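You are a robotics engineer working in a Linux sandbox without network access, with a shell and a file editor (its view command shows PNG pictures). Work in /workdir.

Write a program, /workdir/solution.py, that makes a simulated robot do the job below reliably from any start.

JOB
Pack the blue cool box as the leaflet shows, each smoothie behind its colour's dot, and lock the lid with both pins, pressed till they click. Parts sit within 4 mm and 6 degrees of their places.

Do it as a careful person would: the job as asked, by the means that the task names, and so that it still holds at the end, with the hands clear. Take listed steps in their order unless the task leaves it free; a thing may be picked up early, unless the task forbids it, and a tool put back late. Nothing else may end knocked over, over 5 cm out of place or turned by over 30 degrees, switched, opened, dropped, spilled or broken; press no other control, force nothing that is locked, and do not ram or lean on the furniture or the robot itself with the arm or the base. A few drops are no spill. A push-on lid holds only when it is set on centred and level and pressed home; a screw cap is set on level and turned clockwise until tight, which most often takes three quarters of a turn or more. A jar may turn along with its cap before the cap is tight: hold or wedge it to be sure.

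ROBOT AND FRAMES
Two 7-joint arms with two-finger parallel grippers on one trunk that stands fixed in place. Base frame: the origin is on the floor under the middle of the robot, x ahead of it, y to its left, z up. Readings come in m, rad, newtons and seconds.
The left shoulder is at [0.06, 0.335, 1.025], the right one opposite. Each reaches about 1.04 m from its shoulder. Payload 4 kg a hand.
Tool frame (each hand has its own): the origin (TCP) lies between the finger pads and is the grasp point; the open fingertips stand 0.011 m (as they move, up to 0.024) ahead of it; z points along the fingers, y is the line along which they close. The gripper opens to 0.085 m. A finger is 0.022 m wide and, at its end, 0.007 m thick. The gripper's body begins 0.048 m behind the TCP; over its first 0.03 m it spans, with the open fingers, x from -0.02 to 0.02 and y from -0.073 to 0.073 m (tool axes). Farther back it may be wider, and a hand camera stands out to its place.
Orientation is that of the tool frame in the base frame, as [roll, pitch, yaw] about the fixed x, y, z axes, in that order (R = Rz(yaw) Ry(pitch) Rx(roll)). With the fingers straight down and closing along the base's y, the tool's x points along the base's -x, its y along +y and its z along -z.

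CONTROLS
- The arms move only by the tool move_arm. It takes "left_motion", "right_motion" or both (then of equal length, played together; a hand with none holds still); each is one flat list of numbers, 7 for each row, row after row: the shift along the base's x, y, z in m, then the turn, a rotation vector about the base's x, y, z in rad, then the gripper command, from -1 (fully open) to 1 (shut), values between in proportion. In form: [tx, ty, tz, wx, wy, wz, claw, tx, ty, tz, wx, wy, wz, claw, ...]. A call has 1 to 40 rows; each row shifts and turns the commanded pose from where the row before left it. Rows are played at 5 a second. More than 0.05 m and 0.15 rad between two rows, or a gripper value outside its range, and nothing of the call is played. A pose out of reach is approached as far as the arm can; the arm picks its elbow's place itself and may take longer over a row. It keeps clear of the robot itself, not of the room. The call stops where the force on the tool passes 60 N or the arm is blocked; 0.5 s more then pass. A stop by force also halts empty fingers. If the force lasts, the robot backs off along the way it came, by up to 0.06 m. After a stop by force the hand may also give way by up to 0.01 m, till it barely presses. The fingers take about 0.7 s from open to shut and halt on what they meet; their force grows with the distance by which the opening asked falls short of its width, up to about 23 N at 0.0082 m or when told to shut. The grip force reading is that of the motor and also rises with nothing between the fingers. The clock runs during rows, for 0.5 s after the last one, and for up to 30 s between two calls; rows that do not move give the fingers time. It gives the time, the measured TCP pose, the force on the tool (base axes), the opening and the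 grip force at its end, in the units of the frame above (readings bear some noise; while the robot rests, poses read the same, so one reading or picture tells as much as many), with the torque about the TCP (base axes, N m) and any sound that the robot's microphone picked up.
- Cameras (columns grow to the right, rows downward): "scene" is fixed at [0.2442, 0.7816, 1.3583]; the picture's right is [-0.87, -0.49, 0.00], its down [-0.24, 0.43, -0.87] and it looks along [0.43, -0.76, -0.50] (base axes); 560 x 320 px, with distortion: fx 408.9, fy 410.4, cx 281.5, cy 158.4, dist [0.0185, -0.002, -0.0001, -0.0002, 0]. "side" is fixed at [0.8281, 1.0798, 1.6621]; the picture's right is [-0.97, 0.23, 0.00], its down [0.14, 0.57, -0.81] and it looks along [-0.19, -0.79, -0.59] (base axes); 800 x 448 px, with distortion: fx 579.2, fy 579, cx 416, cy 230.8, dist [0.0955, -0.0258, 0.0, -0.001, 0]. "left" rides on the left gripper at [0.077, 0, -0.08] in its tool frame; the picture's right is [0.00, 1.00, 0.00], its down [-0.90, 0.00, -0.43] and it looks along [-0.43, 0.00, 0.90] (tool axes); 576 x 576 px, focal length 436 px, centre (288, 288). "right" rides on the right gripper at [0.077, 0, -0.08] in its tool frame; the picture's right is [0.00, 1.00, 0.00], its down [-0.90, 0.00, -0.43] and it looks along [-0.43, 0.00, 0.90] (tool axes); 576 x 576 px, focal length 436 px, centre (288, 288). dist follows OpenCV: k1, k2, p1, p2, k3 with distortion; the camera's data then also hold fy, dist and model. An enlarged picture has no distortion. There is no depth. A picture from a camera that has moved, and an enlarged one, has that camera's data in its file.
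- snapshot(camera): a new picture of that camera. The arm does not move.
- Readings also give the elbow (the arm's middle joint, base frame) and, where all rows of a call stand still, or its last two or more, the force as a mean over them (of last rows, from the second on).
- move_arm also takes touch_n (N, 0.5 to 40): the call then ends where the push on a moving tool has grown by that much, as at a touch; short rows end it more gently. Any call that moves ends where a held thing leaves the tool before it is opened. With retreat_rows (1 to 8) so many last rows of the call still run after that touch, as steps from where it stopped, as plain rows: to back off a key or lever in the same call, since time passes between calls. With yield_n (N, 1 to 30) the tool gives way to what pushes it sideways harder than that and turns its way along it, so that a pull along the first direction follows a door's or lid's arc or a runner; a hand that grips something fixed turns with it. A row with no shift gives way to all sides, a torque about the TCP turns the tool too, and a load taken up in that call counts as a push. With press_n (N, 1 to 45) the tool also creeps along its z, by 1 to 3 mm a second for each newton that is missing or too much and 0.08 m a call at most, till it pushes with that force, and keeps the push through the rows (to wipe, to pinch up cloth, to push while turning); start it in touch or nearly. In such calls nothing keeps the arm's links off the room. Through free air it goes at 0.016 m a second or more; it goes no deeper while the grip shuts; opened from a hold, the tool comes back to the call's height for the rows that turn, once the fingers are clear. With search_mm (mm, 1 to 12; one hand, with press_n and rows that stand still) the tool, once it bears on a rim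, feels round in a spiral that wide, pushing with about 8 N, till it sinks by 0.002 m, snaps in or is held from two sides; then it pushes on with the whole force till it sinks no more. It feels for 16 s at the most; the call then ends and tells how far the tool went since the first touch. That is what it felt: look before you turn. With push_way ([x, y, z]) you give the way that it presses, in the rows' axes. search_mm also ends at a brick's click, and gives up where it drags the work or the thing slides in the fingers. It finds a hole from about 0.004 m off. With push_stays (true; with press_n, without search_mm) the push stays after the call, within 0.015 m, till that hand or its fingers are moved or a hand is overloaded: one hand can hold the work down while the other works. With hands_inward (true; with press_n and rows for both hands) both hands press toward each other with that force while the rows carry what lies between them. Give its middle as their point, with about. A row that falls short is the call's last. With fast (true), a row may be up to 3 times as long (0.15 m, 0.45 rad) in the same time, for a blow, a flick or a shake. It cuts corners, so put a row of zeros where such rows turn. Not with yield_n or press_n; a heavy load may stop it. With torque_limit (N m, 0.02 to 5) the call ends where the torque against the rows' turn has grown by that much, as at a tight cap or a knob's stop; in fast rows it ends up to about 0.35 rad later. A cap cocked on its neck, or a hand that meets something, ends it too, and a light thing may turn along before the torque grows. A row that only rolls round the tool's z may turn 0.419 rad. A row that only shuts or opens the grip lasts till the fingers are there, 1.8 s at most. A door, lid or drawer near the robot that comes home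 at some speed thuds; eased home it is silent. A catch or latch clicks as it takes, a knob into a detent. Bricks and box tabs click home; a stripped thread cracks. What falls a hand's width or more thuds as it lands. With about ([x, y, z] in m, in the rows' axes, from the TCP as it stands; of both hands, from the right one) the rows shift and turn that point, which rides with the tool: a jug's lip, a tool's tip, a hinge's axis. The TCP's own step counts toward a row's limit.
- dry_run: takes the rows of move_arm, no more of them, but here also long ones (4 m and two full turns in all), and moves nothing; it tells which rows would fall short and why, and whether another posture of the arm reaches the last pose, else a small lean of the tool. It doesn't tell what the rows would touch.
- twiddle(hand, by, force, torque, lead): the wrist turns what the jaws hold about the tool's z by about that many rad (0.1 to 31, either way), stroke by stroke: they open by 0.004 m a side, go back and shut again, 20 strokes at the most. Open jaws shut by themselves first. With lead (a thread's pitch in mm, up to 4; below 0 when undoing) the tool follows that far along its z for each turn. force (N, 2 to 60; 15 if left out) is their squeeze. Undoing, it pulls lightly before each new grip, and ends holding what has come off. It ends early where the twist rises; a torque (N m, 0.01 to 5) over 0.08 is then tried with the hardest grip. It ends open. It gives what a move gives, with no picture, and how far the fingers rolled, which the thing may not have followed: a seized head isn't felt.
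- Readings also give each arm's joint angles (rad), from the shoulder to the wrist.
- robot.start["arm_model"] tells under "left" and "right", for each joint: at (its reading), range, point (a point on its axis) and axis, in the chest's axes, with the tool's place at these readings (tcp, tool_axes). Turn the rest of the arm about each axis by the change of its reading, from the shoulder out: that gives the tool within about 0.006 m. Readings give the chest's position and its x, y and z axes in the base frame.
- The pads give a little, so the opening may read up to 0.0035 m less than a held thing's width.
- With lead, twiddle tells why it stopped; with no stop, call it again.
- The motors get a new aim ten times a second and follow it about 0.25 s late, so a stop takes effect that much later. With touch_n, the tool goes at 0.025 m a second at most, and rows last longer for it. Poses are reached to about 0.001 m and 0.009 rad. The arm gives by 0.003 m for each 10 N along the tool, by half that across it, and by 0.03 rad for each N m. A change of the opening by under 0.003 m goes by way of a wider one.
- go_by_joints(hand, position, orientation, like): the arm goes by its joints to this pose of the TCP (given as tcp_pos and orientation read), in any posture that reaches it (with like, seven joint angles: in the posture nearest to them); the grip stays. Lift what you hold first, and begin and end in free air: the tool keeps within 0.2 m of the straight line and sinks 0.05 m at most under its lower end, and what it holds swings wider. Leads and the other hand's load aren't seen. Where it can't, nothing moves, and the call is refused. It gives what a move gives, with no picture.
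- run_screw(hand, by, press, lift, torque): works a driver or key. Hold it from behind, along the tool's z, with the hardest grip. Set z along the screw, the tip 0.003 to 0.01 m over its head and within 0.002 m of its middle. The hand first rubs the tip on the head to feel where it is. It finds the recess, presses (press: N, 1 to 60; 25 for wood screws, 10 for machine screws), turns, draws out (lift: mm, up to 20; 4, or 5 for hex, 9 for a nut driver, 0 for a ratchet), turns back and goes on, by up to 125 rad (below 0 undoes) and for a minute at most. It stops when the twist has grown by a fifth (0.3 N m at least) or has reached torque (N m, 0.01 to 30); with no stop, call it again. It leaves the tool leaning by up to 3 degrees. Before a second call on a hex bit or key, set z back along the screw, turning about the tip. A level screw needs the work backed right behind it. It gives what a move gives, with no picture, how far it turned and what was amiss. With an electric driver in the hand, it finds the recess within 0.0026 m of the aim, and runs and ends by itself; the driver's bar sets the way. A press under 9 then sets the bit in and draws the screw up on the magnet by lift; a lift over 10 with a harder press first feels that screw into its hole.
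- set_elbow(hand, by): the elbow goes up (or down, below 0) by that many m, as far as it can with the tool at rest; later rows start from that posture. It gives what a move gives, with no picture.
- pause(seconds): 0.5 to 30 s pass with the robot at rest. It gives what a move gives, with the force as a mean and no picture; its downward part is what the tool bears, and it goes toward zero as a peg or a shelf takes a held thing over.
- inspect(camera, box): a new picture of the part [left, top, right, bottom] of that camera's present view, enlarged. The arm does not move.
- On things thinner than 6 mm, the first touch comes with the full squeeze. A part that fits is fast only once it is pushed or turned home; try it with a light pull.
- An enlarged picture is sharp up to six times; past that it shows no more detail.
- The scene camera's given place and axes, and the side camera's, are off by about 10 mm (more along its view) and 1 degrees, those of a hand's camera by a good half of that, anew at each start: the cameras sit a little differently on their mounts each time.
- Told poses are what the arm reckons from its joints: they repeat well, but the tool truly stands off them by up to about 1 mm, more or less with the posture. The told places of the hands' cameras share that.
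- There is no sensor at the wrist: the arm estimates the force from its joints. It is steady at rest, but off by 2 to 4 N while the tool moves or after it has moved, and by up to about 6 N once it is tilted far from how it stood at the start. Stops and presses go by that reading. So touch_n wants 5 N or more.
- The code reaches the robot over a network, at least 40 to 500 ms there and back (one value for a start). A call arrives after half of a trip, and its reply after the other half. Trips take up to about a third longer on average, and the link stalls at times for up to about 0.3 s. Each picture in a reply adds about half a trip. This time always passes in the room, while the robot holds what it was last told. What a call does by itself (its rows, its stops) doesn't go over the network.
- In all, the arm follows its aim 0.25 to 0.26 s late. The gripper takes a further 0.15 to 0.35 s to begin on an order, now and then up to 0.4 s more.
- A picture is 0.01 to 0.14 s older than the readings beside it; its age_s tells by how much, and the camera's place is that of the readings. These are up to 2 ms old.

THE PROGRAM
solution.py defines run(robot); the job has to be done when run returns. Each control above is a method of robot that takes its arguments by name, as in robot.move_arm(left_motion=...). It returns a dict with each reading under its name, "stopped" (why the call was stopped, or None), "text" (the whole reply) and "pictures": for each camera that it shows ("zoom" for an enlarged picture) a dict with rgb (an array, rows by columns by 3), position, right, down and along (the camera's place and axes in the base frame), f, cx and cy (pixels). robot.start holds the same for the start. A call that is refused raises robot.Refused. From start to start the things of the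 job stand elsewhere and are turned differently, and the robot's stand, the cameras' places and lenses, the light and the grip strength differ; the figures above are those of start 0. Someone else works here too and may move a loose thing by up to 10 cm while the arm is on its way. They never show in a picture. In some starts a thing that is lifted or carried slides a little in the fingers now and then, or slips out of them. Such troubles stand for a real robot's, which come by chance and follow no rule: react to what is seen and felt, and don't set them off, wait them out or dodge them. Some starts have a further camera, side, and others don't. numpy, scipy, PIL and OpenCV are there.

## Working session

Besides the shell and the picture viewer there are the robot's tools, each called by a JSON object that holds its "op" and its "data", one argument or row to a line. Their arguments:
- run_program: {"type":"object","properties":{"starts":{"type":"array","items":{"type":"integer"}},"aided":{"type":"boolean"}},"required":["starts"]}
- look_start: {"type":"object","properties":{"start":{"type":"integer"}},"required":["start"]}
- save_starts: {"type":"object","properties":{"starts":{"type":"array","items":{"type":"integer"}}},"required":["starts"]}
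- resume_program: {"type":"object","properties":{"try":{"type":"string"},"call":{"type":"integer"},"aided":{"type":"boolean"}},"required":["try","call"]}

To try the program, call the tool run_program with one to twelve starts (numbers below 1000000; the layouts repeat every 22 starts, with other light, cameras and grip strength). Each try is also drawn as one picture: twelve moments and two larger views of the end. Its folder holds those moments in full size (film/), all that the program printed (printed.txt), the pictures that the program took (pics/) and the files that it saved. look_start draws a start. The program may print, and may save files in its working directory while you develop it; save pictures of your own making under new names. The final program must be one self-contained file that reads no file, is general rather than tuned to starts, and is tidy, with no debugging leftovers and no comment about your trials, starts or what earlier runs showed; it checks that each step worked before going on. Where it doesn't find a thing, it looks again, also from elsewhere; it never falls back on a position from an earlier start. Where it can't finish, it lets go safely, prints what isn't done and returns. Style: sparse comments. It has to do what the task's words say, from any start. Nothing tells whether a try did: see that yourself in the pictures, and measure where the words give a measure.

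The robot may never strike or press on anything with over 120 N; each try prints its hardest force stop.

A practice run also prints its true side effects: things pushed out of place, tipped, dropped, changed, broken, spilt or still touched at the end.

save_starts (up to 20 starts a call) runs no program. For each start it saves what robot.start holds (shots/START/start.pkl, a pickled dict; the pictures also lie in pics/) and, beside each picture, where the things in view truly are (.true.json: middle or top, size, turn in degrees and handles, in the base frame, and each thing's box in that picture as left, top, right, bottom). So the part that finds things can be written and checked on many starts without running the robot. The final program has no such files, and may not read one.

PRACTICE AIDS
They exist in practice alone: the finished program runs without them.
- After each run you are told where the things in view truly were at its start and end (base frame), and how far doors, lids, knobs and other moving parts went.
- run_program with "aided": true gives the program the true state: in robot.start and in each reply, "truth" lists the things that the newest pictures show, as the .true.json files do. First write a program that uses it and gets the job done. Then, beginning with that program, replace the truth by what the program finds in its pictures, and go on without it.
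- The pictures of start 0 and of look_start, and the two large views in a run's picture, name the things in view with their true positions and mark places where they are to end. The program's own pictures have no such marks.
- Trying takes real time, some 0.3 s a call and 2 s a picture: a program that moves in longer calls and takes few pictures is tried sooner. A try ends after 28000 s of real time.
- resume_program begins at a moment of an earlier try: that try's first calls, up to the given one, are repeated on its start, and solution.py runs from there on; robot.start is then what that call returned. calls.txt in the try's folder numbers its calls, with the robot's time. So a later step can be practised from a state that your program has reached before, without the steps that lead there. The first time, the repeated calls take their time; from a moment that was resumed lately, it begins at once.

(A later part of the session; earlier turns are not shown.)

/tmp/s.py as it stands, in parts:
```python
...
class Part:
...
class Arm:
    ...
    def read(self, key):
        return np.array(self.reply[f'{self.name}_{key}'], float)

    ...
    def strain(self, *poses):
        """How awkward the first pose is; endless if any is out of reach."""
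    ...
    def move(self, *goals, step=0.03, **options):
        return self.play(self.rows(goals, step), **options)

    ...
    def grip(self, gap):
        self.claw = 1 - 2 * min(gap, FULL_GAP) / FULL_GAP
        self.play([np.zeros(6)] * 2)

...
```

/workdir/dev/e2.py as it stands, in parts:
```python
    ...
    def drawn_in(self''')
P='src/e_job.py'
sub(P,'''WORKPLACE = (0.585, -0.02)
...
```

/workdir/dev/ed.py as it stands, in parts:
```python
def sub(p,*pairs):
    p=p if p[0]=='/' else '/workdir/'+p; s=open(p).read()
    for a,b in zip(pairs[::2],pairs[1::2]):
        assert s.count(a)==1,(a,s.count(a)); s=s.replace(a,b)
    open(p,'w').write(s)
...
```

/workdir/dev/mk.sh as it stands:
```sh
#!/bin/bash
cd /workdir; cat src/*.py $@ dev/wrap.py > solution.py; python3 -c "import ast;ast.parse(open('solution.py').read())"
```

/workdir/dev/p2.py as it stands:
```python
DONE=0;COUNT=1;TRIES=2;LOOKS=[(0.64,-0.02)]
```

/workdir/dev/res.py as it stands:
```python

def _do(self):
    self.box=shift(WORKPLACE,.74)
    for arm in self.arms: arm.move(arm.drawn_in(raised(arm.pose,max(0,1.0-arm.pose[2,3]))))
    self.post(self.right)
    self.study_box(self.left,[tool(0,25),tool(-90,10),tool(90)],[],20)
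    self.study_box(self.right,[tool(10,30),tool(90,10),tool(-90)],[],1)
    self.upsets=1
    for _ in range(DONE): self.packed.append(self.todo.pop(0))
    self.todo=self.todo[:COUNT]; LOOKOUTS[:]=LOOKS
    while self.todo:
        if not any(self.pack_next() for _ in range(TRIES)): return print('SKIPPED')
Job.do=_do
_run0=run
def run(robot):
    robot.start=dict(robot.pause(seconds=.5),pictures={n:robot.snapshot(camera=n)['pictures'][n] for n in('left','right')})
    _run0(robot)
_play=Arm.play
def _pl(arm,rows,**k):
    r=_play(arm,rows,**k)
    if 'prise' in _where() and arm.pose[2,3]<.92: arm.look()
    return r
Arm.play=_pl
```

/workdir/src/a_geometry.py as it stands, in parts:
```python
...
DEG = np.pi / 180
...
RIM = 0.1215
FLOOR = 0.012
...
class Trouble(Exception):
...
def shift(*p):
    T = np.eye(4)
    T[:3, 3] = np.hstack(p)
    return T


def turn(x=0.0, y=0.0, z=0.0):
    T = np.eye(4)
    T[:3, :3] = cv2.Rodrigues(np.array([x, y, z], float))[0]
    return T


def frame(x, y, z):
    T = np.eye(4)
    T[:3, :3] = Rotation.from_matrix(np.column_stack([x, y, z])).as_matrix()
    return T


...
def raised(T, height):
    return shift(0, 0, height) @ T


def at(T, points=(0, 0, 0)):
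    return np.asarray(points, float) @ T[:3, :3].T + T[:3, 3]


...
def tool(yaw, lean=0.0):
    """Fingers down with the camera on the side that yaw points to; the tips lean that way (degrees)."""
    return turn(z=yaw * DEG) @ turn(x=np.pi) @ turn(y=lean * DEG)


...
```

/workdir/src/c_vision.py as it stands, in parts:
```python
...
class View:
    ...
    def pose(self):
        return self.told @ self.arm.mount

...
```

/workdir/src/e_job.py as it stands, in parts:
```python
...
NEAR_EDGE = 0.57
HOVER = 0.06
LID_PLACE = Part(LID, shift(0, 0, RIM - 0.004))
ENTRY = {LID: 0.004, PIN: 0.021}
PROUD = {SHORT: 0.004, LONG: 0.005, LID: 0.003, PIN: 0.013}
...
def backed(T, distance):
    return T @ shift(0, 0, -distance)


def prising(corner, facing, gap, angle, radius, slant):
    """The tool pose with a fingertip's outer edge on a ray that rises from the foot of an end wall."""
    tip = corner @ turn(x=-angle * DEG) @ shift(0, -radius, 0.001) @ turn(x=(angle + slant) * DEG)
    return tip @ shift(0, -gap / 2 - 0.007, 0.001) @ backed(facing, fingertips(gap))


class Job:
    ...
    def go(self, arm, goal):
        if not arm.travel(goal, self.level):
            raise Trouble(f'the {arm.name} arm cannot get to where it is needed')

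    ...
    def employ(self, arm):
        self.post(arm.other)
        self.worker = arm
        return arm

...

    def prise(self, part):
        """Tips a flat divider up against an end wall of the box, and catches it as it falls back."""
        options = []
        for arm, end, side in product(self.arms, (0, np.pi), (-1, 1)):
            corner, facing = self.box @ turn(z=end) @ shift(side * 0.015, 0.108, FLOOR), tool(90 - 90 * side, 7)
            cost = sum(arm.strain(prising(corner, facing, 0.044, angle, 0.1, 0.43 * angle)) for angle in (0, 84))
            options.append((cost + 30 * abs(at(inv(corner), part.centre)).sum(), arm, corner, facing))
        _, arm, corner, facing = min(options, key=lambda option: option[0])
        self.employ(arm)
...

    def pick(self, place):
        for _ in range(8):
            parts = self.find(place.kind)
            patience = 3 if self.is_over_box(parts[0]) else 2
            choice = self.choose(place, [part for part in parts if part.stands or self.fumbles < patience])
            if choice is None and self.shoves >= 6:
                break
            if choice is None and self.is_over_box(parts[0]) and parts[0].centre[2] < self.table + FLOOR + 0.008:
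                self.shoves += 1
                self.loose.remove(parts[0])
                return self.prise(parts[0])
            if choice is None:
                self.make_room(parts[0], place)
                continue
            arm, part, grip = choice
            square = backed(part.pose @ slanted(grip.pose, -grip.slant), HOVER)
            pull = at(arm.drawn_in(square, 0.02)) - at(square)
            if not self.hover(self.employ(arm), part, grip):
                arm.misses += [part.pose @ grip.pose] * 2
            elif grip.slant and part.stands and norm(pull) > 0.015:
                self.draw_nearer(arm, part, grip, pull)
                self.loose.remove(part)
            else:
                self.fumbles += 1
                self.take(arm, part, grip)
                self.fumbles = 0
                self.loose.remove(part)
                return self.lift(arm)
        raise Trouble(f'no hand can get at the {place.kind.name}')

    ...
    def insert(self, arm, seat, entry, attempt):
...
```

```bash
cd /workdir && cat src/b_parts.py; sed -n 1,60p runs/021_start2051/printed.txt | cut -c1-200 | tail -22
```

```text
# The parts. A part's frame has its origin under its middle and y along its length.

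Grip = namedtuple('Grip', 'pose width opening cost slant')


def slanted(T, slant):
    return T @ about(0.016 * UP, turn(x=slant * DEG))


def grips(point, width, depth, yaws, leans, cost=0.0, room=14, axes=np.eye(4)):
    """Ways to take a part round a point of it, which the fingertips pass by depth.

    A hand that comes at a slant pulls the part square as it shuts.
    """
    back = shift(0, 0, depth * MM - fingertips(width * MM))
    slants = (0, -9, 9, -18, 18, -27, 27, -36, 36) if width < 40 else (0,)
    return [Grip(slanted(shift(np.array(point) * MM) @ axes @ tool(yaw, lean) @ back, slant), width * MM,
                 min((width + room + 0.3 * abs(slant)) * MM, FULL_GAP),
                 cost + 0.002 * abs(abs(lean) - abs(leans[0])) + 0.3 * bool(slant) + 0.0017 * slant ** 2, slant)
            for yaw, lean, slant in product(yaws, leans, slants)]


def border_grips(half, height, thickness):
    """Ways to take a slab by its faces at its sides, corners and foot."""
    found = []
    for way in range(30, 331, 30):
        y, z = np.sign(np.round([np.sin(way * DEG), np.cos(way * DEG)], 3))
        point = (0, y * (half - 13), height / 2 + z * (height / 2 - 13))
        found += grips(point, thickness, 7, [-90], [way], 1.0) + grips(point, thickness, 7, [90], [-way], 1.0)
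    return found


class Kind:
    """A sort of part: convex coloured pieces, stacked along z, and the ways to take it.

    stand is the rack that it comes in; below the height gloss, its walls mirror when seen from above.
    """

    def __init__(self, name, colour, middle, pieces, ways, is_round=False, stand=None, gloss=-1):
        self.name, self.colour, self.pieces = name, colour, pieces
        self.grips = sorted(ways, key=lambda grip: grip.cost)
        self.is_round, self.stand, self.gloss = is_round, stand, gloss * MM
        self.middle = middle * MM * UP
        self.corners = np.vstack([corners for _, corners in pieces])
        self.solids = solids(*(corners for _, corners in pieces))
        self.radius = max(norm(corners - self.middle).max() for c, corners in pieces if c == colour)
        self.turns = [turn(z=a * DEG) for a in range(0, 360, 30 if is_round else 180)]

    def layers(self, eye):
        return sorted(self.pieces, key=lambda p: max(p[1][:, 2].min() - eye[2], eye[2] - p[1][:, 2].max()))

    def edges(self, eye):
        """The outline seen from the eye, as colour, points and ways; the colour lies to the left."""
        camera = inv(shift(eye) @ turn(*swing(UP, self.middle - eye + 1e-9)))

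        def flat(points):
            local = at(camera, points)
            return (local[:, :2] / local[:, 2:]).astype(np.float32)

        hulls = [(colour, corners[cv2.convexHull(flat(corners), clockwise=True, returnPoints=False).ravel()])
                 for colour, corners in self.layers(eye)]
        for k, (colour, hull) in enumerate(hulls):
            if colour:
                points, ways = strokes(hull, min(0.004, self.radius / 14))
                beside = points - eye + 0.0008 * unit(np.cross(points - eye, ways))
                free = np.ones(len(points), bool)
                for j, (other, cover) in reversed(list(enumerate(hulls))):
                    covered = (beside @ np.cross(cover - eye, np.roll(cover, -1, 0) - cover).T < 0).all(1)
                    free[covered] = j > k and other != colour
                free &= (points[:, 2] > self.gloss) | (unit(eye - points)[:, 2] < 0.85)
                yield colour, points[free], ways[free]


def divider(name, half, slots, bridge, holds):
    cuts = [-half, *(slot + side for slot in slots for side in (-2.2, 2.2)), half]
    pieces = [('orange', block(1.5, cuts[k:k + 2], bridge if k % 2 else (0, 75))) for k in range(len(cuts) - 1)]
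    ways = border_grips(half, 75, 3)
    for y in (0, -holds, holds):
        ways += grips((0, y, 62), 3, 7, [90, -90], [0, 12, -12, 25, -25], 0.01 * abs(y), 13)
    for y, face, room in product((-25, -14, 14, 25) if len(slots) == 1 else (-42, 0, 42), (-90, 90), (10, 5)):
        ways += grips((0, y, 37.5), 75, 4, [90, -90], [0, 15, -15, 28, -28], 3.5 - 0.15 * room, room,
                      turn(y=face * DEG))
    return Kind(name, 'orange', 37.5, pieces, ways, stand=solids(block(8, half + 15, (0, 14))))


def smoothie(colour):
    pieces = [(colour, lathe((20, 0), (20, 20.5))), (None, lathe((22, 20.5), (22, 48))),
              (colour, lathe((21.5, 48), (21.5, 67.5), (13, 87))), (colour, lathe((15, 87), (15, 102)))]
    ways = grips((0, 0, 95), 30, 12.5, AROUND, [12, 0, 24, 36], room=15)
    ways += grips((0, 0, 40), 44, 13, AROUND, [90, -90, 65, -65, 115, -115], 1.0, 16)
    ways += grips((0, 0, 8), 40, 10, AROUND, [180, 160], 1.5, 15)
    return Kind(f'{colour} smoothie', colour, 68, pieces, ways, is_round=True, gloss=66)


def ice_pack():
    pieces = [('cyan', bevelled(1, 10, 50.5, (0, 90))), ('white', lathe((8, 90), (8, 101.5)))]
    ways = border_grips(50.5, 90, 20) + grips((0, 0, 102.5), 16, 8, range(0, 360, 15), [90, -90], 1.0)
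    ways += grips((0, 0, 103), 16, 4, AROUND, [65, -65], 1.5)
    for x, lean in product((-3.5, 3.5), (0, 6, -6, 14, -14)):
        ways += grips((x, 0, 91.5 + 0.18 * abs(lean)), 16, 0, [0, 180], [lean], 0.02 * abs(lean))
    return Kind('ice pack', 'cyan', 70, pieces, ways)


def lid():
    pieces = [('white', bevelled(1.5, 62.8, 115.8, (4.3, 16))), ('blue', bevelled(1.8, 6.5, 44.6, (35.3, 47)))]
    ways = grips((0, 0, 41.5), 14, 11, [-90, 90], [0, 15, -15], room=21)
    for s in (-1, 1):
        pieces += [('white', block((s * 61, s * 85), 16, (4.3, 12))),
                   ('blue', bevelled(1.2, 7, (s * 33.7, s * 44.4), (16, 36)))]
        for y in (-45, 45):
            ways += grips((s * 50, y, 8), 16, 10, [90, -90], [0, 30, -30], 2.0, axes=turn(y=s * 90 * DEG))
    return Kind('lid', 'blue', 41, pieces, ways)


def pin():
    pieces = [('red', lathe((3, 0), (4, 2), (4, 21))), ('red', lathe((9, 21), (9, 34), (7.5, 35.5)))]
    ways = grips((0, 0, 30), 18, 6, AROUND, [12, 0, 24, 36], room=16)
    ways += grips((0, 0, 30), 18, 1.5, AROUND, [48, -48], 0.5, 16)
    ways += grips((0, 0, 8), 8, 5, AROUND, [103, -103, 90, -90, 118, -118], 1.0, 18)
    ways += grips((0, 0, 33), 18, 2, AROUND, [90, -90], 1.8, 16)
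    return Kind('pin', 'red', 28, pieces, ways, is_round=True, stand=solids(block(9, 9, (0, 14))))


AROUND = range(0, 360, 30)
SHORT = divider('short divider', 51.5, [0], (0, 37.5), 27)
LONG = divider('long divider', 77.5, [-26.5, 26.5], (37.5, 75), 53)
SMOOTHIES = [smoothie(colour) for colour in ('green', 'yellow', 'purple')]
ICE, LID, PIN = ice_pack(), lid(), pin()

BOX = solids(*(shape for s in (-1, 1) for shape in (block((s * 52.5, s * 62.6), 115.4, (0, 121.5)),
                                                    block(62.6, (s * 105, s * 115.4), (0, 121.5)),
                                                    block((s * 62.6, s * 85), 16, (104, 121.5)))))
BOARD = solids(block(170, 140, (-8, 0)))
SHELL = Kind('box', 'blue', 61, [('blue', block(62.6, 115.4, (0, 121.5))), ('blue', block(85, 16, (104, 121.5)))], [])


def rim_line(x, y):
    return strokes(block(x, y, [RIM / MM])[[0, 1, 3, 2]], 0.004)


def box_edges(eye):
    yield 'blue', *rim_line(55.1, 108.1)
    for colour, points, ways in SHELL.edges(eye):
        off_table = points[:, 2] > 0.005
        yield colour, points[off_table], ways[off_table]


class Part:
    def __init__(self, kind, pose):
        self.kind, self.pose = kind, pose

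    @property
    def middle(self):
        return at(self.pose, self.kind.middle)

    @property
    def corners(self):
        return at(self.pose, self.kind.corners)

    @property
    def centre(self):
        return at(self.pose, self.kind.corners[:, 2].max() / 2 * UP)

    @property
    def solids(self):
        return self.pose @ self.kind.solids

    @property
    def stands(self):
        return tilt(self.pose) < 9 * DEG
   #46 pic14 right prise
   #47 r prise t 202.2 [0.6022, -0.0184, 0.7782] [2.97, -0.115, 0.023] F [-0.4, -5.8, 2.4] gap 0.0 {'touch_n': 12} 
   #48 pic15 right prise
   #49 r prise t 203.2 [0.6023, -0.0405, 0.786] [3.11, -0.129, 0.014] F [0.1, 1.1, -0.4] gap 0.0  
   #50 pic16 right prise
   #51 r prise t 204.8 [0.6028, -0.0407, 0.7865] [3.114, -0.129, 0.01] F [0.2, 1.0, 0.0] gap 0.0441  
   #52 pic17 right prise
   #53 r prise t 207.7 [0.6034, -0.0452, 0.7765] [3.117, -0.12, 0.014] F [0.3, 0.5, 0.6] gap 0.0441 {'touch_n': 6} ["stopped in row 8 (right hand): the force on the tool changed by as much as was aske
   #54 pic18 right prise
   #55 r prise t 208.9 [0.6025, -0.0416, 0.7767] [3.098, -0.126, 0.007] F [0.4, -1.8, 0.0] gap 0.0441 {'touch_n': 12} 
   #56 pic19 right prise
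   #57 r prise t 215.4 [0.6031, 0.0441, 0.8546] [-2.513, -0.098, -0.07] F [1.0, 1.1, -0.2] gap 0.0441 {'touch_n': 20} 
   #58 pic20 right prise
   #59 r prise t 216.3 [0.602, 0.0407, 0.8595] [-2.511, -0.098, -0.068] F [-0.1, 1.0, -0.4] gap 0.0441  
   #60 pic21 right prise
   #61 r prise t 218.8 [0.6033, 0.0182, 0.8356] [-2.511, -0.098, -0.068] F [1.0, 0.9, 0.5] gap 0.0441 {'touch_n': 10} 
   #62 pic22 right prise
   #63 r prise t 220.4 [0.6032, 0.0183, 0.8355] [-2.513, -0.098, -0.068] F [1.0, 1.2, 0.4] gap 0.0  
   #64 pic23 right prise
the fingers did not get the short divider; looking again.
   #65 l clear_hands t 221.5 [0.42, 0.2163, 1.1253] [-3.136, 0.518, 2.189] F [-0.4, -1.3, 0.4] gap 0.0853  
   #66 r clear_hands t 223.0 [0.6022, 0.0182, 0.9614] [-2.513, -0.098, -0.07] F [0.0, 1.6, -0.5] gap 0.0  
```

```bash
cd /workdir && cat src/d_arm.py; grep -n "^def \|^[A-Z].* = " src/a_geometry.py
```

```text
# The arms

class Arm:
    def __init__(self, robot, name):
        self.robot, self.name = robot, name
        self.side = 1 if name == 'left' else -1
        self.shoulder = np.array([0.06, 0.33 * self.side, 1.025])
        self.reply = robot.start
        self.claw = -1.0
        self.other = None
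        self.held = None
        self.origin = None
        self.clicks = 0
        self.misses = []
        self.mount = np.eye(4)
        self.white = np.array([190.0, 170.0, 148.0], np.float32)
        self.first = View(robot.start['pictures'][name], self, None)
        self.camera = inv(self.pose) @ self.first.told

    def read(self, key):
        return np.array(self.reply[f'{self.name}_{key}'], float)

    @property
    def pose(self):
        T = shift(self.read('tcp_pos'))
        T[:3, :3] = Rotation.from_euler('xyz', self.read('orientation')).as_matrix()
        return T

    @property
    def gap(self):
        return float(np.clip(self.read('finger_gap'), 0, FULL_GAP))

    @property
    def solids(self):
        return self.pose @ hand(self.gap)

    @property
    def load(self):
        """The held part where it is now; held keeps it in the tool's frame."""
        return Part(self.held.kind, self.pose @ self.held.pose)

    def stretch(self, T):
        return at(T, [0, 0, -HAND_LENGTH]) - self.shoulder

    def wrist(self, T):
        """The angles of the last three joints in a pose, with the elbow at its highest."""
        stretch = self.stretch(T)
        hinge = unit(np.cross(UP, stretch))
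        bend = (norm(stretch) ** 2 + FOREARM ** 2 - UPPER_ARM ** 2) / (2 * norm(stretch) * FOREARM)
        forearm = at(turn(*hinge * np.arccos(np.clip(bend, -1, 1))), unit(stretch))
        R = np.array([np.cross(hinge, forearm), hinge, forearm]) @ T[:3, :3]
        return np.array([np.arctan2(R[1, 2], R[0, 2]), tilt(R), np.arctan2(-R[2, 1], R[2, 0])])

    def strain(self, *poses):
        """How awkward the first pose is; endless if any is out of reach."""
        if not all(0.28 < norm(self.stretch(T)) < WRIST_REACH for T in poses):
            return np.inf
        twist, bend, roll = abs(self.wrist(poses[0]))
        if twist > 2.3 or not 0.3 < bend < 1.95 or roll > 2.75:
            return np.inf
        return 1 + poses[0][2, 2] + 0.05 * roll ** 2 + 2 * max(0, 0.6 - bend)

    def doubt(self, T):
        """How much a pose is like those where the hand has failed."""
        return sum(np.exp(-np.sum(((T - miss) / [0.6, 0.6, 0.6, 0.03]) ** 2)) for miss in self.misses)

    def drawn_in(self, T, spare=0.0):
        """The pose, shifted level toward the shoulder as far as it takes to reach it."""
        x, y, z = self.stretch(T)
        excess = np.hypot(x, y) - np.sqrt(max((WRIST_REACH - spare) ** 2 - z ** 2, 0))
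        return shift(-max(excess, 0) * unit(np.array([x, y, 0]))) @ T

    def rows(self, goals, step):
        """Rows through the goals; the hand rolls the way round that its joints allow."""
        rows, here = [], self.pose
        for goal in goals:
            tip = swing(here[:3, 2], goal[:3, 2])
            roll = heading(inv(turn(*tip) @ here) @ goal)
            expected = (self.wrist(goal) - self.wrist(here)) @ [0.6, 0, 1]
            roll += 2 * np.pi * round((expected - roll) / (2 * np.pi))
            way = at(goal) - at(here)
            n = int(max(norm(way) / step, np.hypot(roll, norm(tip)) / 0.14)) + 1
            turns = [turn(*(tip * k / n)) @ turn(*(here[:3, 2] * roll * k / n)) for k in range(n + 1)]
            rows += [np.r_[way / n, rotvec(b @ inv(a))] for a, b in zip(turns, turns[1:])]
            here = goal
        return rows

    def motion(self, rows):
        return {f'{self.name}_motion': [float(v) for row in rows for v in (*row, self.claw)]}

    def rehearse(self, rows):
        while len(rows) > 40:
            pairs = zip(rows[::2], rows[1::2] + [np.zeros(6)])
            rows = [np.r_[a[:3] + b[:3], rotvec(turn(*b[3:]) @ turn(*a[3:]))] for a, b in pairs]
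        return self.robot.dry_run(**self.motion(rows))['text']

    def play(self, rows, **options):
        """False if the rows were stopped or fell short."""
        for k in range(0, len(rows), 40):
            self.reply = self.robot.move_arm(**self.motion(rows[k:k + 40]), **options)
            self.clicks += any(sound in self.reply['text'] for sound in ('snap', 'click'))
            if self.held and (self.gap < 0.0012 or 'left the tool' in self.reply['text']):
                name, self.held = self.held.kind.name, None
                raise Trouble(f'the {name} slipped out of the {self.name} hand')
            if self.reply['stopped'] or 'out of reach' in self.reply['text']:
                return False
        return True

    def move(self, *goals, step=0.03, **options):
        return self.play(self.rows(goals, step), **options)

    def raise_elbow(self):
        """Keeps the elbow over the line from shoulder to wrist, clear of walls and of the other arm."""
        axis = unit(self.stretch(self.pose))
        out = self.read('elbow') - self.shoulder
        out -= axis * (out @ axis)
        sag = norm(out) * norm(axis[:2]) - out[2]
        if sag > 0.008:
            self.reply = self.robot.set_elbow(hand=self.name, by=float(min(sag + 0.01, 0.2)))

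    def travel(self, goal, level, step=0.04):
        """Goes up to the level, across and down to the goal; False if the arm can't."""
        if not self.held:
            self.raise_elbow()
        here = self.pose
        goals = [raised(here, 0.02)] if here[2, 3] < level - 0.02 else []
        goals += [self.drawn_in(raised(T, max(0, level - T[2, 3]))) for T in (here, goal)] + [goal]
        rows = self.rows(goals, step)
        verdict = self.rehearse(rows)
        if 'fall short' not in verdict:
            return self.play(rows)
        if 'another posture' not in verdict or self.strain(self.drawn_in(goal, 0.001)) == np.inf:
            return False
        self.move(*goals[:-3], self.drawn_in(raised(goals[-3], 0.06)), step=step)
        return self.change_posture(self.drawn_in(raised(goals[-2], 0.06), 0.01)) and self.move(*goals[-2:], step=step)

    def change_posture(self, goal):
        angles = Rotation.from_matrix(goal[:3, :3]).as_euler('xyz')
        x, y, _ = self.stretch(goal)
        like = np.r_[np.arctan2(-y, x), 0.5, 0, 1.4, self.wrist(goal)]
        try:
            self.reply = self.robot.go_by_joints(hand=self.name, position=at(goal).tolist(),
                                                 orientation=angles.tolist(), like=like.tolist())
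        except self.robot.Refused:
            return False
        return not self.reply['stopped']

    def grip(self, gap):
        self.claw = 1 - 2 * min(gap, FULL_GAP) / FULL_GAP
        self.play([np.zeros(6)] * 2)

    def let_go(self):
        self.held = None
        self.grip(self.gap + 0.008)

    def look(self, points=None):
        """A picture, enlarged to the given points if there are any."""
        hands = np.vstack([self.solids, self.other.solids])
        if points is None:
            return View(self.robot.snapshot(camera=self.name)['pictures'][self.name], self, hands)
        uv = self.first.pixels(at(inv(self.pose @ self.camera @ self.mount), points))
        size = len(self.first.rgb)
        half = int(np.clip(np.ptp(uv, axis=0).max() / 2 + 15, size / 12, size / 2))
        u, v = np.clip((uv.min(0) + uv.max(0)) / 2, half, size - half).astype(int).tolist()
        reply = self.robot.inspect(camera=self.name, box=[u - half, v - half, u + half, v + half])
        return View(reply['pictures']['zoom'], self, hands)

    def aimed(self, point, distance, facing):
        """The tool pose, turned like facing, whose camera has the point in the middle of its picture."""
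        return shift(point - at(facing @ self.camera, distance * UP)) @ facing
15:MM = 0.001
16:DEG = np.pi / 180
17:UP = np.array([0.0, 0.0, 1.0])
19:FULL_GAP = 0.085
20:UPPER_ARM = 0.4208
21:FOREARM = 0.3143
22:HAND_LENGTH = 0.31
23:WRIST_REACH = 0.722
24:USUAL_TABLE = 0.74
27:RIM = 0.1215
28:FLOOR = 0.012
29:LUG = 0.074
30:CELL = 0.053
31:POCKET = 0.0938
40:def shift(*p):
46:def turn(x=0.0, y=0.0, z=0.0):
52:def frame(x, y, z):
58:def about(point, T):
62:def raised(T, height):
66:def at(T, points=(0, 0, 0)):
70:def heading(T):
74:def tilt(T):
78:def rotvec(T):
82:def norm(v):
86:def unit(v):
90:def swing(a, b):
96:def ramp(x, low, high):
100:def block(*spans):
104:def bevelled(cut, *spans):
110:def lathe(*profile):
115:def solids(*shapes):
120:def heights(bodies):
125:def clearance(ours, theirs):
136:def within(points, bodies, margin):
143:def hidden(eye, points, bodies):
152:def strokes(corners, spacing):
162:def tool(yaw, lean=0.0):
167:def fingertips(gap):
171:def hand(gap):
```

```bash
cd /workdir && cat dev/ed.py && sed -n 160,185p src/a_geometry.py && python3 - <<'EOF'
import re
s=open('src/e_job.py').read()
a=s.index('    def prise(self, part):'); b=s.index('    def pick(self, place):')
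s=s[:a]+'''    def push_to_wall(self, arm, corner, facing, gap, start, slant):
        """Feels for the floor behind a flat divider and pushes it into the corner; gives the corner as felt."""
        behind = prising(corner, facing, gap, 0, start + 0.004, slant)
        arm.grip(gap)
        arm.move(raised(behind, 0.015), raised(behind, -0.005), step=0.004, touch_n=6)
        floor = arm.pose[2, 3] - behind[2, 3] + 0.001
        if floor > 0.003:
            raise Trouble('the fingers met something in the box')
        corner = raised(corner, floor)
        arm.move(raised(behind, floor), prising(corner, facing, gap, 0, PINCH, slant), step=0.005, touch_n=12)
        return corner

    def prise(self, part):
        """Tips a short divider up from the floor of the box against an end wall, and catches it as it falls back."""
        options, gap = [], 0.044
        for arm, end, side in product(self.arms, (0, np.pi), (-1, 1)):
            wall, facing = self.box @ turn(z=end) @ shift(0, 0.108, FLOOR), shift(side * 0.015, 0, 0)
            facing = facing @ tool(90 - 90 * side, 7)
            cost = sum(arm.strain(prising(wall, facing, gap, angle, PINCH, angle / 2)) for angle in (0, 75))
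            options.append((cost + 30 * abs(at(inv(wall), part.centre) - at(facing)).sum(), arm, wall, facing))
        _, arm, corner, facing = min(options, key=lambda option: option[0])
        far = -at(inv(corner), part.corners)[:, 1].min()
        self.go(self.employ(arm), raised(prising(corner, facing, 0, 0, far + 0.004, -9), RIM))
        corner = self.push_to_wall(arm, corner, facing, 0, far, -9)
        arm.move(prising(corner, facing, gap, 5, PINCH + 0.006, -2))
        corner = self.push_to_wall(arm, corner, facing, gap, PINCH + 0.002, -2)
        arm.move(*(prising(corner, facing, gap, a, PINCH, 0.56 * a - 2) for a in range(0, 76, 3)), touch_n=20)
        arm.move(backed(arm.pose, 0.006))
        arm.move(prising(corner, facing, gap, 68, 0.092, 40), step=0.004, touch_n=10)
        arm.grip(0)
        if not 0.0012 < arm.gap < 0.008:
            raise Trouble(f'the fingers did not get the {part.kind.name}')
        flat = shift(0, -0.0515, 0) @ frame(*np.round((inv(corner) @ part.pose)[:3, :3]).T) @ shift(-part.kind.middle)
        held = inv(arm.pose) @ corner @ turn(x=-50 * DEG) @ flat
        arm.held, arm.origin = Part(part.kind, shift(0, -held[1, 3], 0) @ held), None
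        arm.move(backed(arm.pose, HOVER), step=0.015)

'''+s[b:]
s=s.replace("HOVER = 0.06\n","HOVER = 0.06\nPINCH = 0.1005\n")
open('src/e_job.py','w').write(s)
EOF
dev/mk.sh dev/p2.py dev/res.py
```

```text
def sub(p,*pairs):
    p=p if p[0]=='/' else '/workdir/'+p; s=open(p).read()
    for a,b in zip(pairs[::2],pairs[1::2]):
        assert s.count(a)==1,(a,s.count(a)); s=s.replace(a,b)
    open(p,'w').write(s)
def between(p,a,b,new):
    p=p if p[0]=='/' else '/workdir/'+p; s=open(p).read(); i=s.index(a); j=s.index(b,i+1) if b else len(s)
    open(p,'w').write(s[:i]+new+s[j:])


def tool(yaw, lean=0.0):
    """Fingers down with the camera on the side that yaw points to; the tips lean that way (degrees)."""
    return turn(z=yaw * DEG) @ turn(x=np.pi) @ turn(y=lean * DEG)


def fingertips(gap):
    return 0.0245 - 0.0135 * (gap / FULL_GAP) ** 2.5


def hand(gap):
    """The hand with its camera, and all that it sweeps as it comes along its z."""
    half, tip = gap / 2 / MM, fingertips(gap) / MM
    shapes = [block(20, 57 + 0.38 * half, (-220, -48)), block((-55, 40), 42, (-310, -85)),
              block((40, 102), 18, (-240, -80)), block((40, 86), 50, (-280, -132))]
    for s in (-1, 1):
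        shapes += [block(11, (s * half, s * (half + 7)), (tip - 6, tip)),
                   block(11, (s * half, s * (half + 12)), (tip - 38, tip - 6)),
                   block(16, (s * half, s * (half + 30)), (-50, tip - 38))]
    return solids(*shapes)
```

{"op": "resume_program", "data": {
  "try": "019_start2051",
  "call": 77,
  "aided": true
}}

```text
start 2051: the program ran to its end; ended at 285 s after 106 calls; force stops 0; side effects: none; picture: runs/022_start2051/film.png
truly, at the start (base frame, m): blue cool box middle [0.822, -0.034, 0.801], turned -90.0 degrees; short divider middle [0.614, 0.347, 0.785], turned -97.0 degrees; short divider middle [0.596, 0.212, 0.785], turned -97.0 degrees; long divider middle [0.561, 0.285, 0.785], turned -97.0 degrees; ice pack middle [0.664, 0.34, 0.799], turned -7.0 degrees; ice pack middle [0.647, 0.205, 0.799], turned -7.0 degrees; green smoothie bottle middle [0.571, -0.273, 0.799], turned -80.0 degrees; green smoothie bottle middle [0.655, -0.258, 0.799], turned -80.0 degrees; yellow smoothie bottle middle [0.586, -0.357, 0.799], turned -80.0 degrees; yellow smoothie bottle middle [0.67, -0.342, 0.799], turned -80.0 degrees; purple smoothie bottle middle [0.601, -0.44, 0.799], turned -80.0 degrees; purple smoothie bottle middle [0.685, -0.425, 0.799], turned -80.0 degrees; cool box lid middle [0.787, 0.256, 0.772], turned -97.0 degrees; locking pin middle [0.758, -0.268, 0.766], turned -80.0 degrees; locking pin middle [0.771, -0.337, 0.766], turned -80.0 degrees; cream packing board middle [0.7, -0.339, 0.751], turned -80.0 degrees
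truly, at the end (base frame, m): blue cool box middle [0.588, -0.017, 0.801], turned -89.0 degrees; short divider middle [0.614, 0.347, 0.785], turned -97.0 degrees; short divider middle [0.589, 0.034, 0.754], turned -83.0 degrees; long divider middle [0.561, 0.285, 0.785], turned -97.0 degrees; ice pack middle [0.664, 0.34, 0.799], turned -7.0 degrees; ice pack middle [0.647, 0.205, 0.799], turned -7.0 degrees; green smoothie bottle middle [0.571, -0.273, 0.799], turned -80.0 degrees; green smoothie bottle middle [0.655, -0.258, 0.799], turned -80.0 degrees; yellow smoothie bottle middle [0.586, -0.357, 0.799], turned -80.0 degrees; yellow smoothie bottle middle [0.67, -0.342, 0.799], turned -80.0 degrees; purple smoothie bottle middle [0.601, -0.44, 0.799], turned -80.0 degrees; purple smoothie bottle middle [0.685, -0.425, 0.799], turned -80.0 degrees; cool box lid middle [0.787, 0.256, 0.772], turned -97.0 degrees; locking pin middle [0.758, -0.268, 0.766], turned -80.0 degrees; locking pin middle [0.771, -0.337, 0.766], turned -80.0 degrees; yellow packing board middle [0.705, 0.266, 0.751], turned -97.0 degrees
                                                                                                                                                                                                                                                                                                                                                                                                                                                                                                                                                                                                                                                                                                                                                                                                                                                                                                                                                                                                                                                                                                                                                                                                                                                                                                               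                                                                                                                                                                                                                                                                                                                                                                                                                                                                                                                                                                                                                                                                                                                                                                                                                                                                                                                                                                                                                                                                                                                                                                                                                                                                                 end
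```

```bash
cd /workdir && grep -a "prise\|looking again\|FOUND" runs/022_start2051/printed.txt | cut -c1-170 | head -50
```

```text
 FOUND short divider [0.591 0.023 0.756] tilt 89.7 yaw 8.0 | err [-2.1  1.6  1.5] true tilt 90 yaw -82.0
 FOUND short divider [0.554 0.262 0.796] tilt 175.5 yaw -6.4 | err [-60.4 -84.6  10.7] true tilt 3 yaw -97.0
   #40 l prise/post t 183.7 [0.4196, 0.2173, 1.126] [3.14, 0.52, 2.18] F [0.5, -2.0, 0.9] gap 0.0853  
   #42 r prise t 188.3 [0.6029, -0.0393, 0.9001] [2.986, -0.122, 0.024] F [-1.0, 0.7, 1.1] gap 0.0853  
   #43 pic13 right prise
   #44 r prise/push_to_wall t 190.2 [0.6028, -0.0393, 0.901] [2.988, -0.124, 0.024] F [-1.1, -0.1, 0.6] gap 0.0  
   #45 pic14 right prise/push_to_wall
   #46 r prise/push_to_wall t 197.4 [0.6035, -0.0392, 0.7778] [2.986, -0.117, 0.024] F [-0.2, 1.0, 3.4] gap 0.0 {'touch_n': 6} 
   #47 pic15 right prise/push_to_wall
   #48 r prise/push_to_wall t 199.5 [0.603, -0.0228, 0.7777] [2.964, -0.114, 0.023] F [-2.4, -8.8, 4.9] gap 0.0 {'touch_n': 12} 
   #49 pic16 right prise/push_to_wall
   #50 r prise t 200.5 [0.6018, -0.0362, 0.7848] [3.123, -0.126, 0.007] F [0.8, 1.1, 0.4] gap 0.0  
   #51 pic17 right prise
   #52 r prise/push_to_wall t 202.2 [0.6024, -0.0374, 0.7849] [3.126, -0.133, 0.012] F [-0.2, 0.8, 0.4] gap 0.0441  
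   #53 pic18 right prise/push_to_wall
   #54 r prise/push_to_wall t 204.8 [0.6032, -0.0459, 0.7793] [3.107, -0.119, 0.005] F [-0.5, 0.8, 2.6] gap 0.0441 {'touch_n': 6} ["stopped in row 9 (right hand): the for
   #55 pic19 right prise/push_to_wall
the fingers met something in the box; looking again.
 FOUND short divider [0.59  0.033 0.755] tilt 90.6 yaw 7.5 | err [-1.8  2.9  1.2] true tilt 90 yaw -83.0
 FOUND short divider [0.555 0.263 0.798] tilt 175.7 yaw -8.3 | err [-59.5 -84.   13. ] true tilt 3 yaw -97.0
   #78 l prise/post t 247.8 [0.5567, -0.0833, 1.0265] [-2.857, 0.072, -1.819] F [0.0, -0.4, 0.2] gap 0.0853 {'hand': 'left', 'by': 0.02543342648935023} 
   #80 l prise/post t 254.8 [0.4217, 0.2174, 1.122] [-3.138, 0.53, 2.18] F [-0.9, -2.0, 1.2] gap 0.0853  
   #82 r prise t 259.4 [0.6003, -0.0295, 0.8998] [2.981, -0.124, 0.033] F [-1.3, 0.6, 0.8] gap 0.0853  
   #83 pic27 right prise
   #84 r prise/push_to_wall t 261.5 [0.6002, -0.0298, 0.9] [2.983, -0.124, 0.031] F [-1.2, 0.7, 0.6] gap 0.0  
   #85 pic28 right prise/push_to_wall
   #86 r prise/push_to_wall t 268.8 [0.6014, -0.0299, 0.7775] [2.982, -0.108, 0.028] F [2.3, -1.0, 4.9] gap 0.0 {'touch_n': 6} 
   #87 pic29 right prise/push_to_wall
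   #88 r prise/push_to_wall t 270.5 [0.6013, -0.02, 0.7778] [2.976, -0.12, 0.026] F [1.2, -8.4, 6.6] gap 0.0 {'touch_n': 12} 
   #89 pic30 right prise/push_to_wall
   #90 r prise t 271.4 [0.5991, -0.0363, 0.7825] [3.107, -0.125, 0.021] F [2.7, 1.6, -1.2] gap 0.0  
   #91 pic31 right prise
   #92 r prise/push_to_wall t 273.1 [0.5997, -0.0366, 0.7829] [3.108, -0.128, 0.016] F [2.7, 1.0, -1.1] gap 0.0441  
   #93 pic32 right prise/push_to_wall
   #94 r prise/push_to_wall t 275.7 [0.6016, -0.0446, 0.7791] [3.112, -0.127, 0.016] F [-0.2, -0.6, 1.8] gap 0.0441 {'touch_n': 6} ["stopped in row 9 (right hand): the fo
   #95 pic33 right prise/push_to_wall
the fingers met something in the box; looking again.
```

```bash
cd /workdir && python3 - <<'EOF'
import sys; sys.path.insert(0,'dev')
from ed import *
sub('src/e_job.py',"gap, 5, PINCH + 0.006, -2))","gap, 5, PINCH + 0.012, -2))","gap, PINCH + 0.002, -2)","gap, PINCH + 0.009, -2)")
EOF
dev/mk.sh dev/p2.py dev/res.py
```

```text
(no output)
```

{"op": "resume_program", "data": {
  "try": "019_start2051",
  "call": 77,
  "aided": true
}}

```text
start 2051: the program ran to its end; ended at 356 s after 157 calls; force stops 0; side effects: none; picture: runs/023_start2051/film.png
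truly, at the start (base frame, m): blue cool box middle [0.822, -0.034, 0.801], turned -90.0 degrees; short divider middle [0.614, 0.347, 0.785], turned -97.0 degrees; short divider middle [0.596, 0.212, 0.785], turned -97.0 degrees; long divider middle [0.561, 0.285, 0.785], turned -97.0 degrees; ice pack middle [0.664, 0.34, 0.799], turned -7.0 degrees; ice pack middle [0.647, 0.205, 0.799], turned -7.0 degrees; green smoothie bottle middle [0.571, -0.273, 0.799], turned -80.0 degrees; green smoothie bottle middle [0.655, -0.258, 0.799], turned -80.0 degrees; yellow smoothie bottle middle [0.586, -0.357, 0.799], turned -80.0 degrees; yellow smoothie bottle middle [0.67, -0.342, 0.799], turned -80.0 degrees; purple smoothie bottle middle [0.601, -0.44, 0.799], turned -80.0 degrees; purple smoothie bottle middle [0.685, -0.425, 0.799], turned -80.0 degrees; cool box lid middle [0.787, 0.256, 0.772], turned -97.0 degrees; locking pin middle [0.758, -0.268, 0.766], turned -80.0 degrees; locking pin middle [0.771, -0.337, 0.766], turned -80.0 degrees; cream packing board middle [0.7, -0.339, 0.751], turned -80.0 degrees
truly, at the end (base frame, m): blue cool box middle [0.587, -0.015, 0.801], turned -87.0 degrees; short divider middle [0.614, 0.347, 0.785], turned -97.0 degrees; short divider middle [0.588, -0.041, 0.79], turned -178.0 degrees; long divider middle [0.561, 0.285, 0.785], turned -97.0 degrees; ice pack middle [0.664, 0.34, 0.799], turned -7.0 degrees; ice pack middle [0.647, 0.205, 0.799], turned -7.0 degrees; green smoothie bottle middle [0.571, -0.273, 0.799], turned -80.0 degrees; green smoothie bottle middle [0.655, -0.258, 0.799], turned -80.0 degrees; yellow smoothie bottle middle [0.586, -0.357, 0.799], turned -80.0 degrees; yellow smoothie bottle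 middle [0.67, -0.342, 0.799], turned -80.0 degrees; purple smoothie bottle middle [0.601, -0.44, 0.799], turned -80.0 degrees; purple smoothie bottle middle [0.685, -0.425, 0.799], turned -80.0 degrees; cool box lid middle [0.787, 0.256, 0.772], turned -97.0 degrees; locking pin middle [0.758, -0.268, 0.766], turned -80.0 degrees; locking pin middle [0.771, -0.337, 0.766], turned -80.0 degrees; yellow packing board middle [0.705, 0.266, 0.751], turned -97.0 degrees
                                                                                                                                                                                                                                                                                                                                                                                                                                                                                                                                                                                                                                                                                                                                                                                                                                                                                                                                                                                                                                                                                                                                                                                                                                                                                                                                                                                                                                                                                                                                                                                                                                                                                                                                                                                                                                                                                                                                                                                                         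                                                                                                                                                                                                                                                                                                                                                                                                                                                                                                                                                                                       end
```

```bash
cd /workdir && grep -a "prise\|looking again\|FOUND\|measure\|SEATED" runs/023_start2051/printed.txt | grep -av " pic" | cut -c1-210 | head -50; grep -n "" runs/017_start2/calls.txt | sed -n 55,82p | cut -c1-110; grep -a -n "looking again\|INJ\|DROP" runs/017_start2/printed.txt | head -5
```

```text
 FOUND short divider [0.591 0.023 0.755] tilt 89.4 yaw 7.8 | err [-2.2  1.8  1.4] true tilt 90 yaw -82.0
 FOUND short divider [0.554 0.263 0.796] tilt 175.5 yaw -6.6 | err [-59.6 -84.1  10.6] true tilt 3 yaw -97.0
   #40 l prise/post t 185.5 [0.4208, 0.2169, 1.1262] [3.14, 0.524, 2.183] F [-0.8, -2.5, 2.7] gap 0.0853  
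   #42 r prise t 190.1 [0.6032, -0.0406, 0.9018] [2.979, -0.122, 0.028] F [-0.2, 0.1, 1.7] gap 0.0853  
   #44 r prise/push_to_wall t 192.0 [0.6029, -0.0409, 0.9016] [2.981, -0.122, 0.026] F [-0.1, 0.2, 1.5] gap 0.0  
   #46 r prise/push_to_wall t 199.2 [0.6029, -0.0409, 0.7778] [2.98, -0.121, 0.026] F [-1.4, -0.1, 3.2] gap 0.0 {'touch_n': 6} 
   #48 r prise/push_to_wall t 201.5 [0.6027, -0.0212, 0.7783] [2.977, -0.117, 0.026] F [0.3, 0.9, 1.1] gap 0.0 {'touch_n': 12} ["stopped in row 7 (right hand): the force on the tool changed by as much as was as
   #50 r prise t 202.9 [0.6029, -0.0526, 0.7853] [3.11, -0.129, 0.005] F [1.0, 0.5, -0.4] gap 0.0  
   #52 r prise/push_to_wall t 204.6 [0.6031, -0.0524, 0.7859] [3.11, -0.131, 0.005] F [0.8, 0.7, -0.3] gap 0.0441  
   #54 r prise/push_to_wall t 207.2 [0.6028, -0.052, 0.7767] [3.114, -0.124, 0.005] F [0.7, 0.9, 0.1] gap 0.0441 {'touch_n': 6} ["stopped in row 8 (right hand): the force on the tool changed by as much as was a
   #56 r prise/push_to_wall t 208.7 [0.6029, -0.0424, 0.7765] [3.1, -0.117, 0.016] F [-1.3, -1.8, -0.1] gap 0.0444 {'touch_n': 12} 
   #58 r prise t 214.7 [0.6033, 0.0287, 0.8498] [-2.44, -0.089, -0.075] F [0.1, 0.8, -0.3] gap 0.0441 {'touch_n': 20} 
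   #60 r prise t 215.6 [0.6015, 0.0252, 0.8542] [-2.44, -0.089, -0.075] F [1.1, 0.5, -0.5] gap 0.0441  
   #62 r prise t 217.2 [0.6041, 0.0199, 0.8515] [-2.424, -0.098, -0.075] F [0.0, -0.6, 2.6] gap 0.0444 {'touch_n': 10} ["stopped in row 5 (right hand): the force on the tool changed by as much as was asked; the
   #64 r prise t 218.9 [0.6036, 0.0189, 0.8523] [-2.428, -0.093, -0.075] F [-0.5, -2.0, 4.6] gap 0.0  
the fingers did not get the short divider; looking again.
SEATED short divider False
 FOUND short divider [0.587 0.034 0.755] tilt 91.1 yaw 1.0 | err [-1.8  2.8  1.4] true tilt 90 yaw -89.0
   #89 l prise/post t 261.7 [0.5551, -0.0834, 1.0253] [-2.857, 0.075, -1.824] F [1.2, -0.7, 0.0] gap 0.0853 {'hand': 'left', 'by': 0.026105545932152162} 
   #91 l prise/post t 268.7 [0.4202, 0.2169, 1.1242] [-3.135, 0.525, 2.185] F [-0.9, -0.7, -0.1] gap 0.0853  
   #93 r prise t 273.3 [0.6007, -0.0249, 0.9005] [2.985, -0.126, 0.031] F [-0.5, 1.4, 1.2] gap 0.0847  
   #95 r prise/push_to_wall t 275.4 [0.6004, -0.0254, 0.8994] [2.984, -0.126, 0.03] F [-0.3, 1.1, 0.7] gap 0.0  
   #97 r prise/push_to_wall t 282.6 [0.6015, -0.0257, 0.7777] [2.985, -0.112, 0.028] F [2.0, 1.6, 4.6] gap 0.0 {'touch_n': 6} 
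   #99 r prise/push_to_wall t 284.1 [0.6022, -0.0157, 0.7781] [2.978, -0.124, 0.025] F [2.5, -6.7, 5.6] gap 0.0 {'touch_n': 12} 
   #101 r prise t 285.2 [0.598, -0.039, 0.7832] [3.103, -0.12, 0.021] F [4.1, 3.6, 0.0] gap 0.0  
   #103 r prise/push_to_wall t 287.3 [0.598, -0.0395, 0.7834] [3.105, -0.117, 0.023] F [2.9, 1.8, 1.0] gap 0.0444  
   #105 r prise/push_to_wall t 290.2 [0.601, -0.05, 0.7766] [3.11, -0.129, 0.014] F [0.3, -0.3, 2.0] gap 0.0444 {'touch_n': 6} ["stopped in row 10 (right hand): the force on the tool changed by as much as was a
   #107 r prise/push_to_wall t 291.6 [0.6001, -0.0359, 0.7768] [3.098, -0.122, 0.017] F [-0.7, -2.2, 0.4] gap 0.0444 {'touch_n': 12} 
   #109 r prise t 297.5 [0.6008, 0.0329, 0.8499] [-2.431, -0.093, -0.075] F [1.0, -0.7, -1.5] gap 0.0444 {'touch_n': 20} 
   #111 r prise t 298.4 [0.5996, 0.028, 0.8541] [-2.431, -0.091, -0.075] F [0.5, 0.6, -1.3] gap 0.0444  
   #113 r prise t 300.0 [0.6001, 0.0234, 0.8366] [-2.44, -0.094, -0.065] F [0.4, 1.3, 0.4] gap 0.0444 {'touch_n': 10} 
   #115 r prise t 301.7 [0.6006, 0.0222, 0.8367] [-2.447, -0.096, -0.061] F [0.7, -1.2, 0.6] gap 0.0032  
   #117 r prise t 303.3 [0.5928, -0.0146, 0.8829] [-2.44, -0.094, -0.064] F [0.4, 0.9, -0.6] gap 0.0029  
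 TRACK hand_over/measure_aloft/measure [45, 46] share 0.95 moved [-0.5 -1.3 -2.6] [-0.2 -1.4  0.1] short divider [ 0.744 -0.022  0.984] tilt 91.2 yaw 2.7 | err [1.4 0.4 0.4] true tilt 91 yaw -87.0
 TRACK hand_over/measure_aloft/measure [49, 50] share 1.00 moved [ 1.1 -0.1 -2.9] [-0.2  0.   0.2] short divider [ 0.743 -0.018  0.98 ] tilt 62.3 yaw -25.7 | err [-1.6  2.  -0.3] true tilt 63 yaw -116.0
 TRACK line_up/measure [51, 52] share 0.81 moved [-2.4 -1.3  1.1] [ 0.2 -0.1 -0.2] short divider [ 0.586 -0.041  0.911] tilt 0.1 yaw -89.2 | err [-1.   1.3  0.5] true tilt 0 yaw -179.0
 TRACK line_up/measure [51, 52] share 0.97 moved [-2.2  2.  -0.1] [0. 0. 2.] box [ 0.5859 -0.0128  0.7405]
SEATED short divider True
55:55 95.3 s move_arm
56:56 95.4 s inspect
57:57 95.8 s inspect
58:58 95.9 s inspect
59:59 96.0 s dry_run
60:60 98.2 s move_arm
61:61 98.3 s snapshot
62:62 98.4 s dry_run
63:63 102.2 s move_arm
64:64 102.2 s snapshot
65:65 102.3 s dry_run
66:66 106.1 s move_arm
67:67 106.2 s snapshot
68:68 114.0 s dry_run
69:69 116.5 s move_arm
70:70 116.5 s snapshot
71:71 119.3 s move_arm
72:72 120.1 s move_arm
73:73 122.7 s move_arm
74:74 124.2 s move_arm
75:75 124.3 s dry_run
76:76 128.2 s move_arm
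77:77 129.5 s move_arm
78:78 131.2 s move_arm
79:79 132.2 s move_arm
80:80 132.3 s snapshot
81:81 132.4 s dry_run
82:82 134.4 s move_arm
75:INJECTED DROP short divider 12
77:the short divider slipped out of the left hand; looking again.
369:no hand can get at the short divider; looking again.
659:no hand can get at the short divider; looking again.
```

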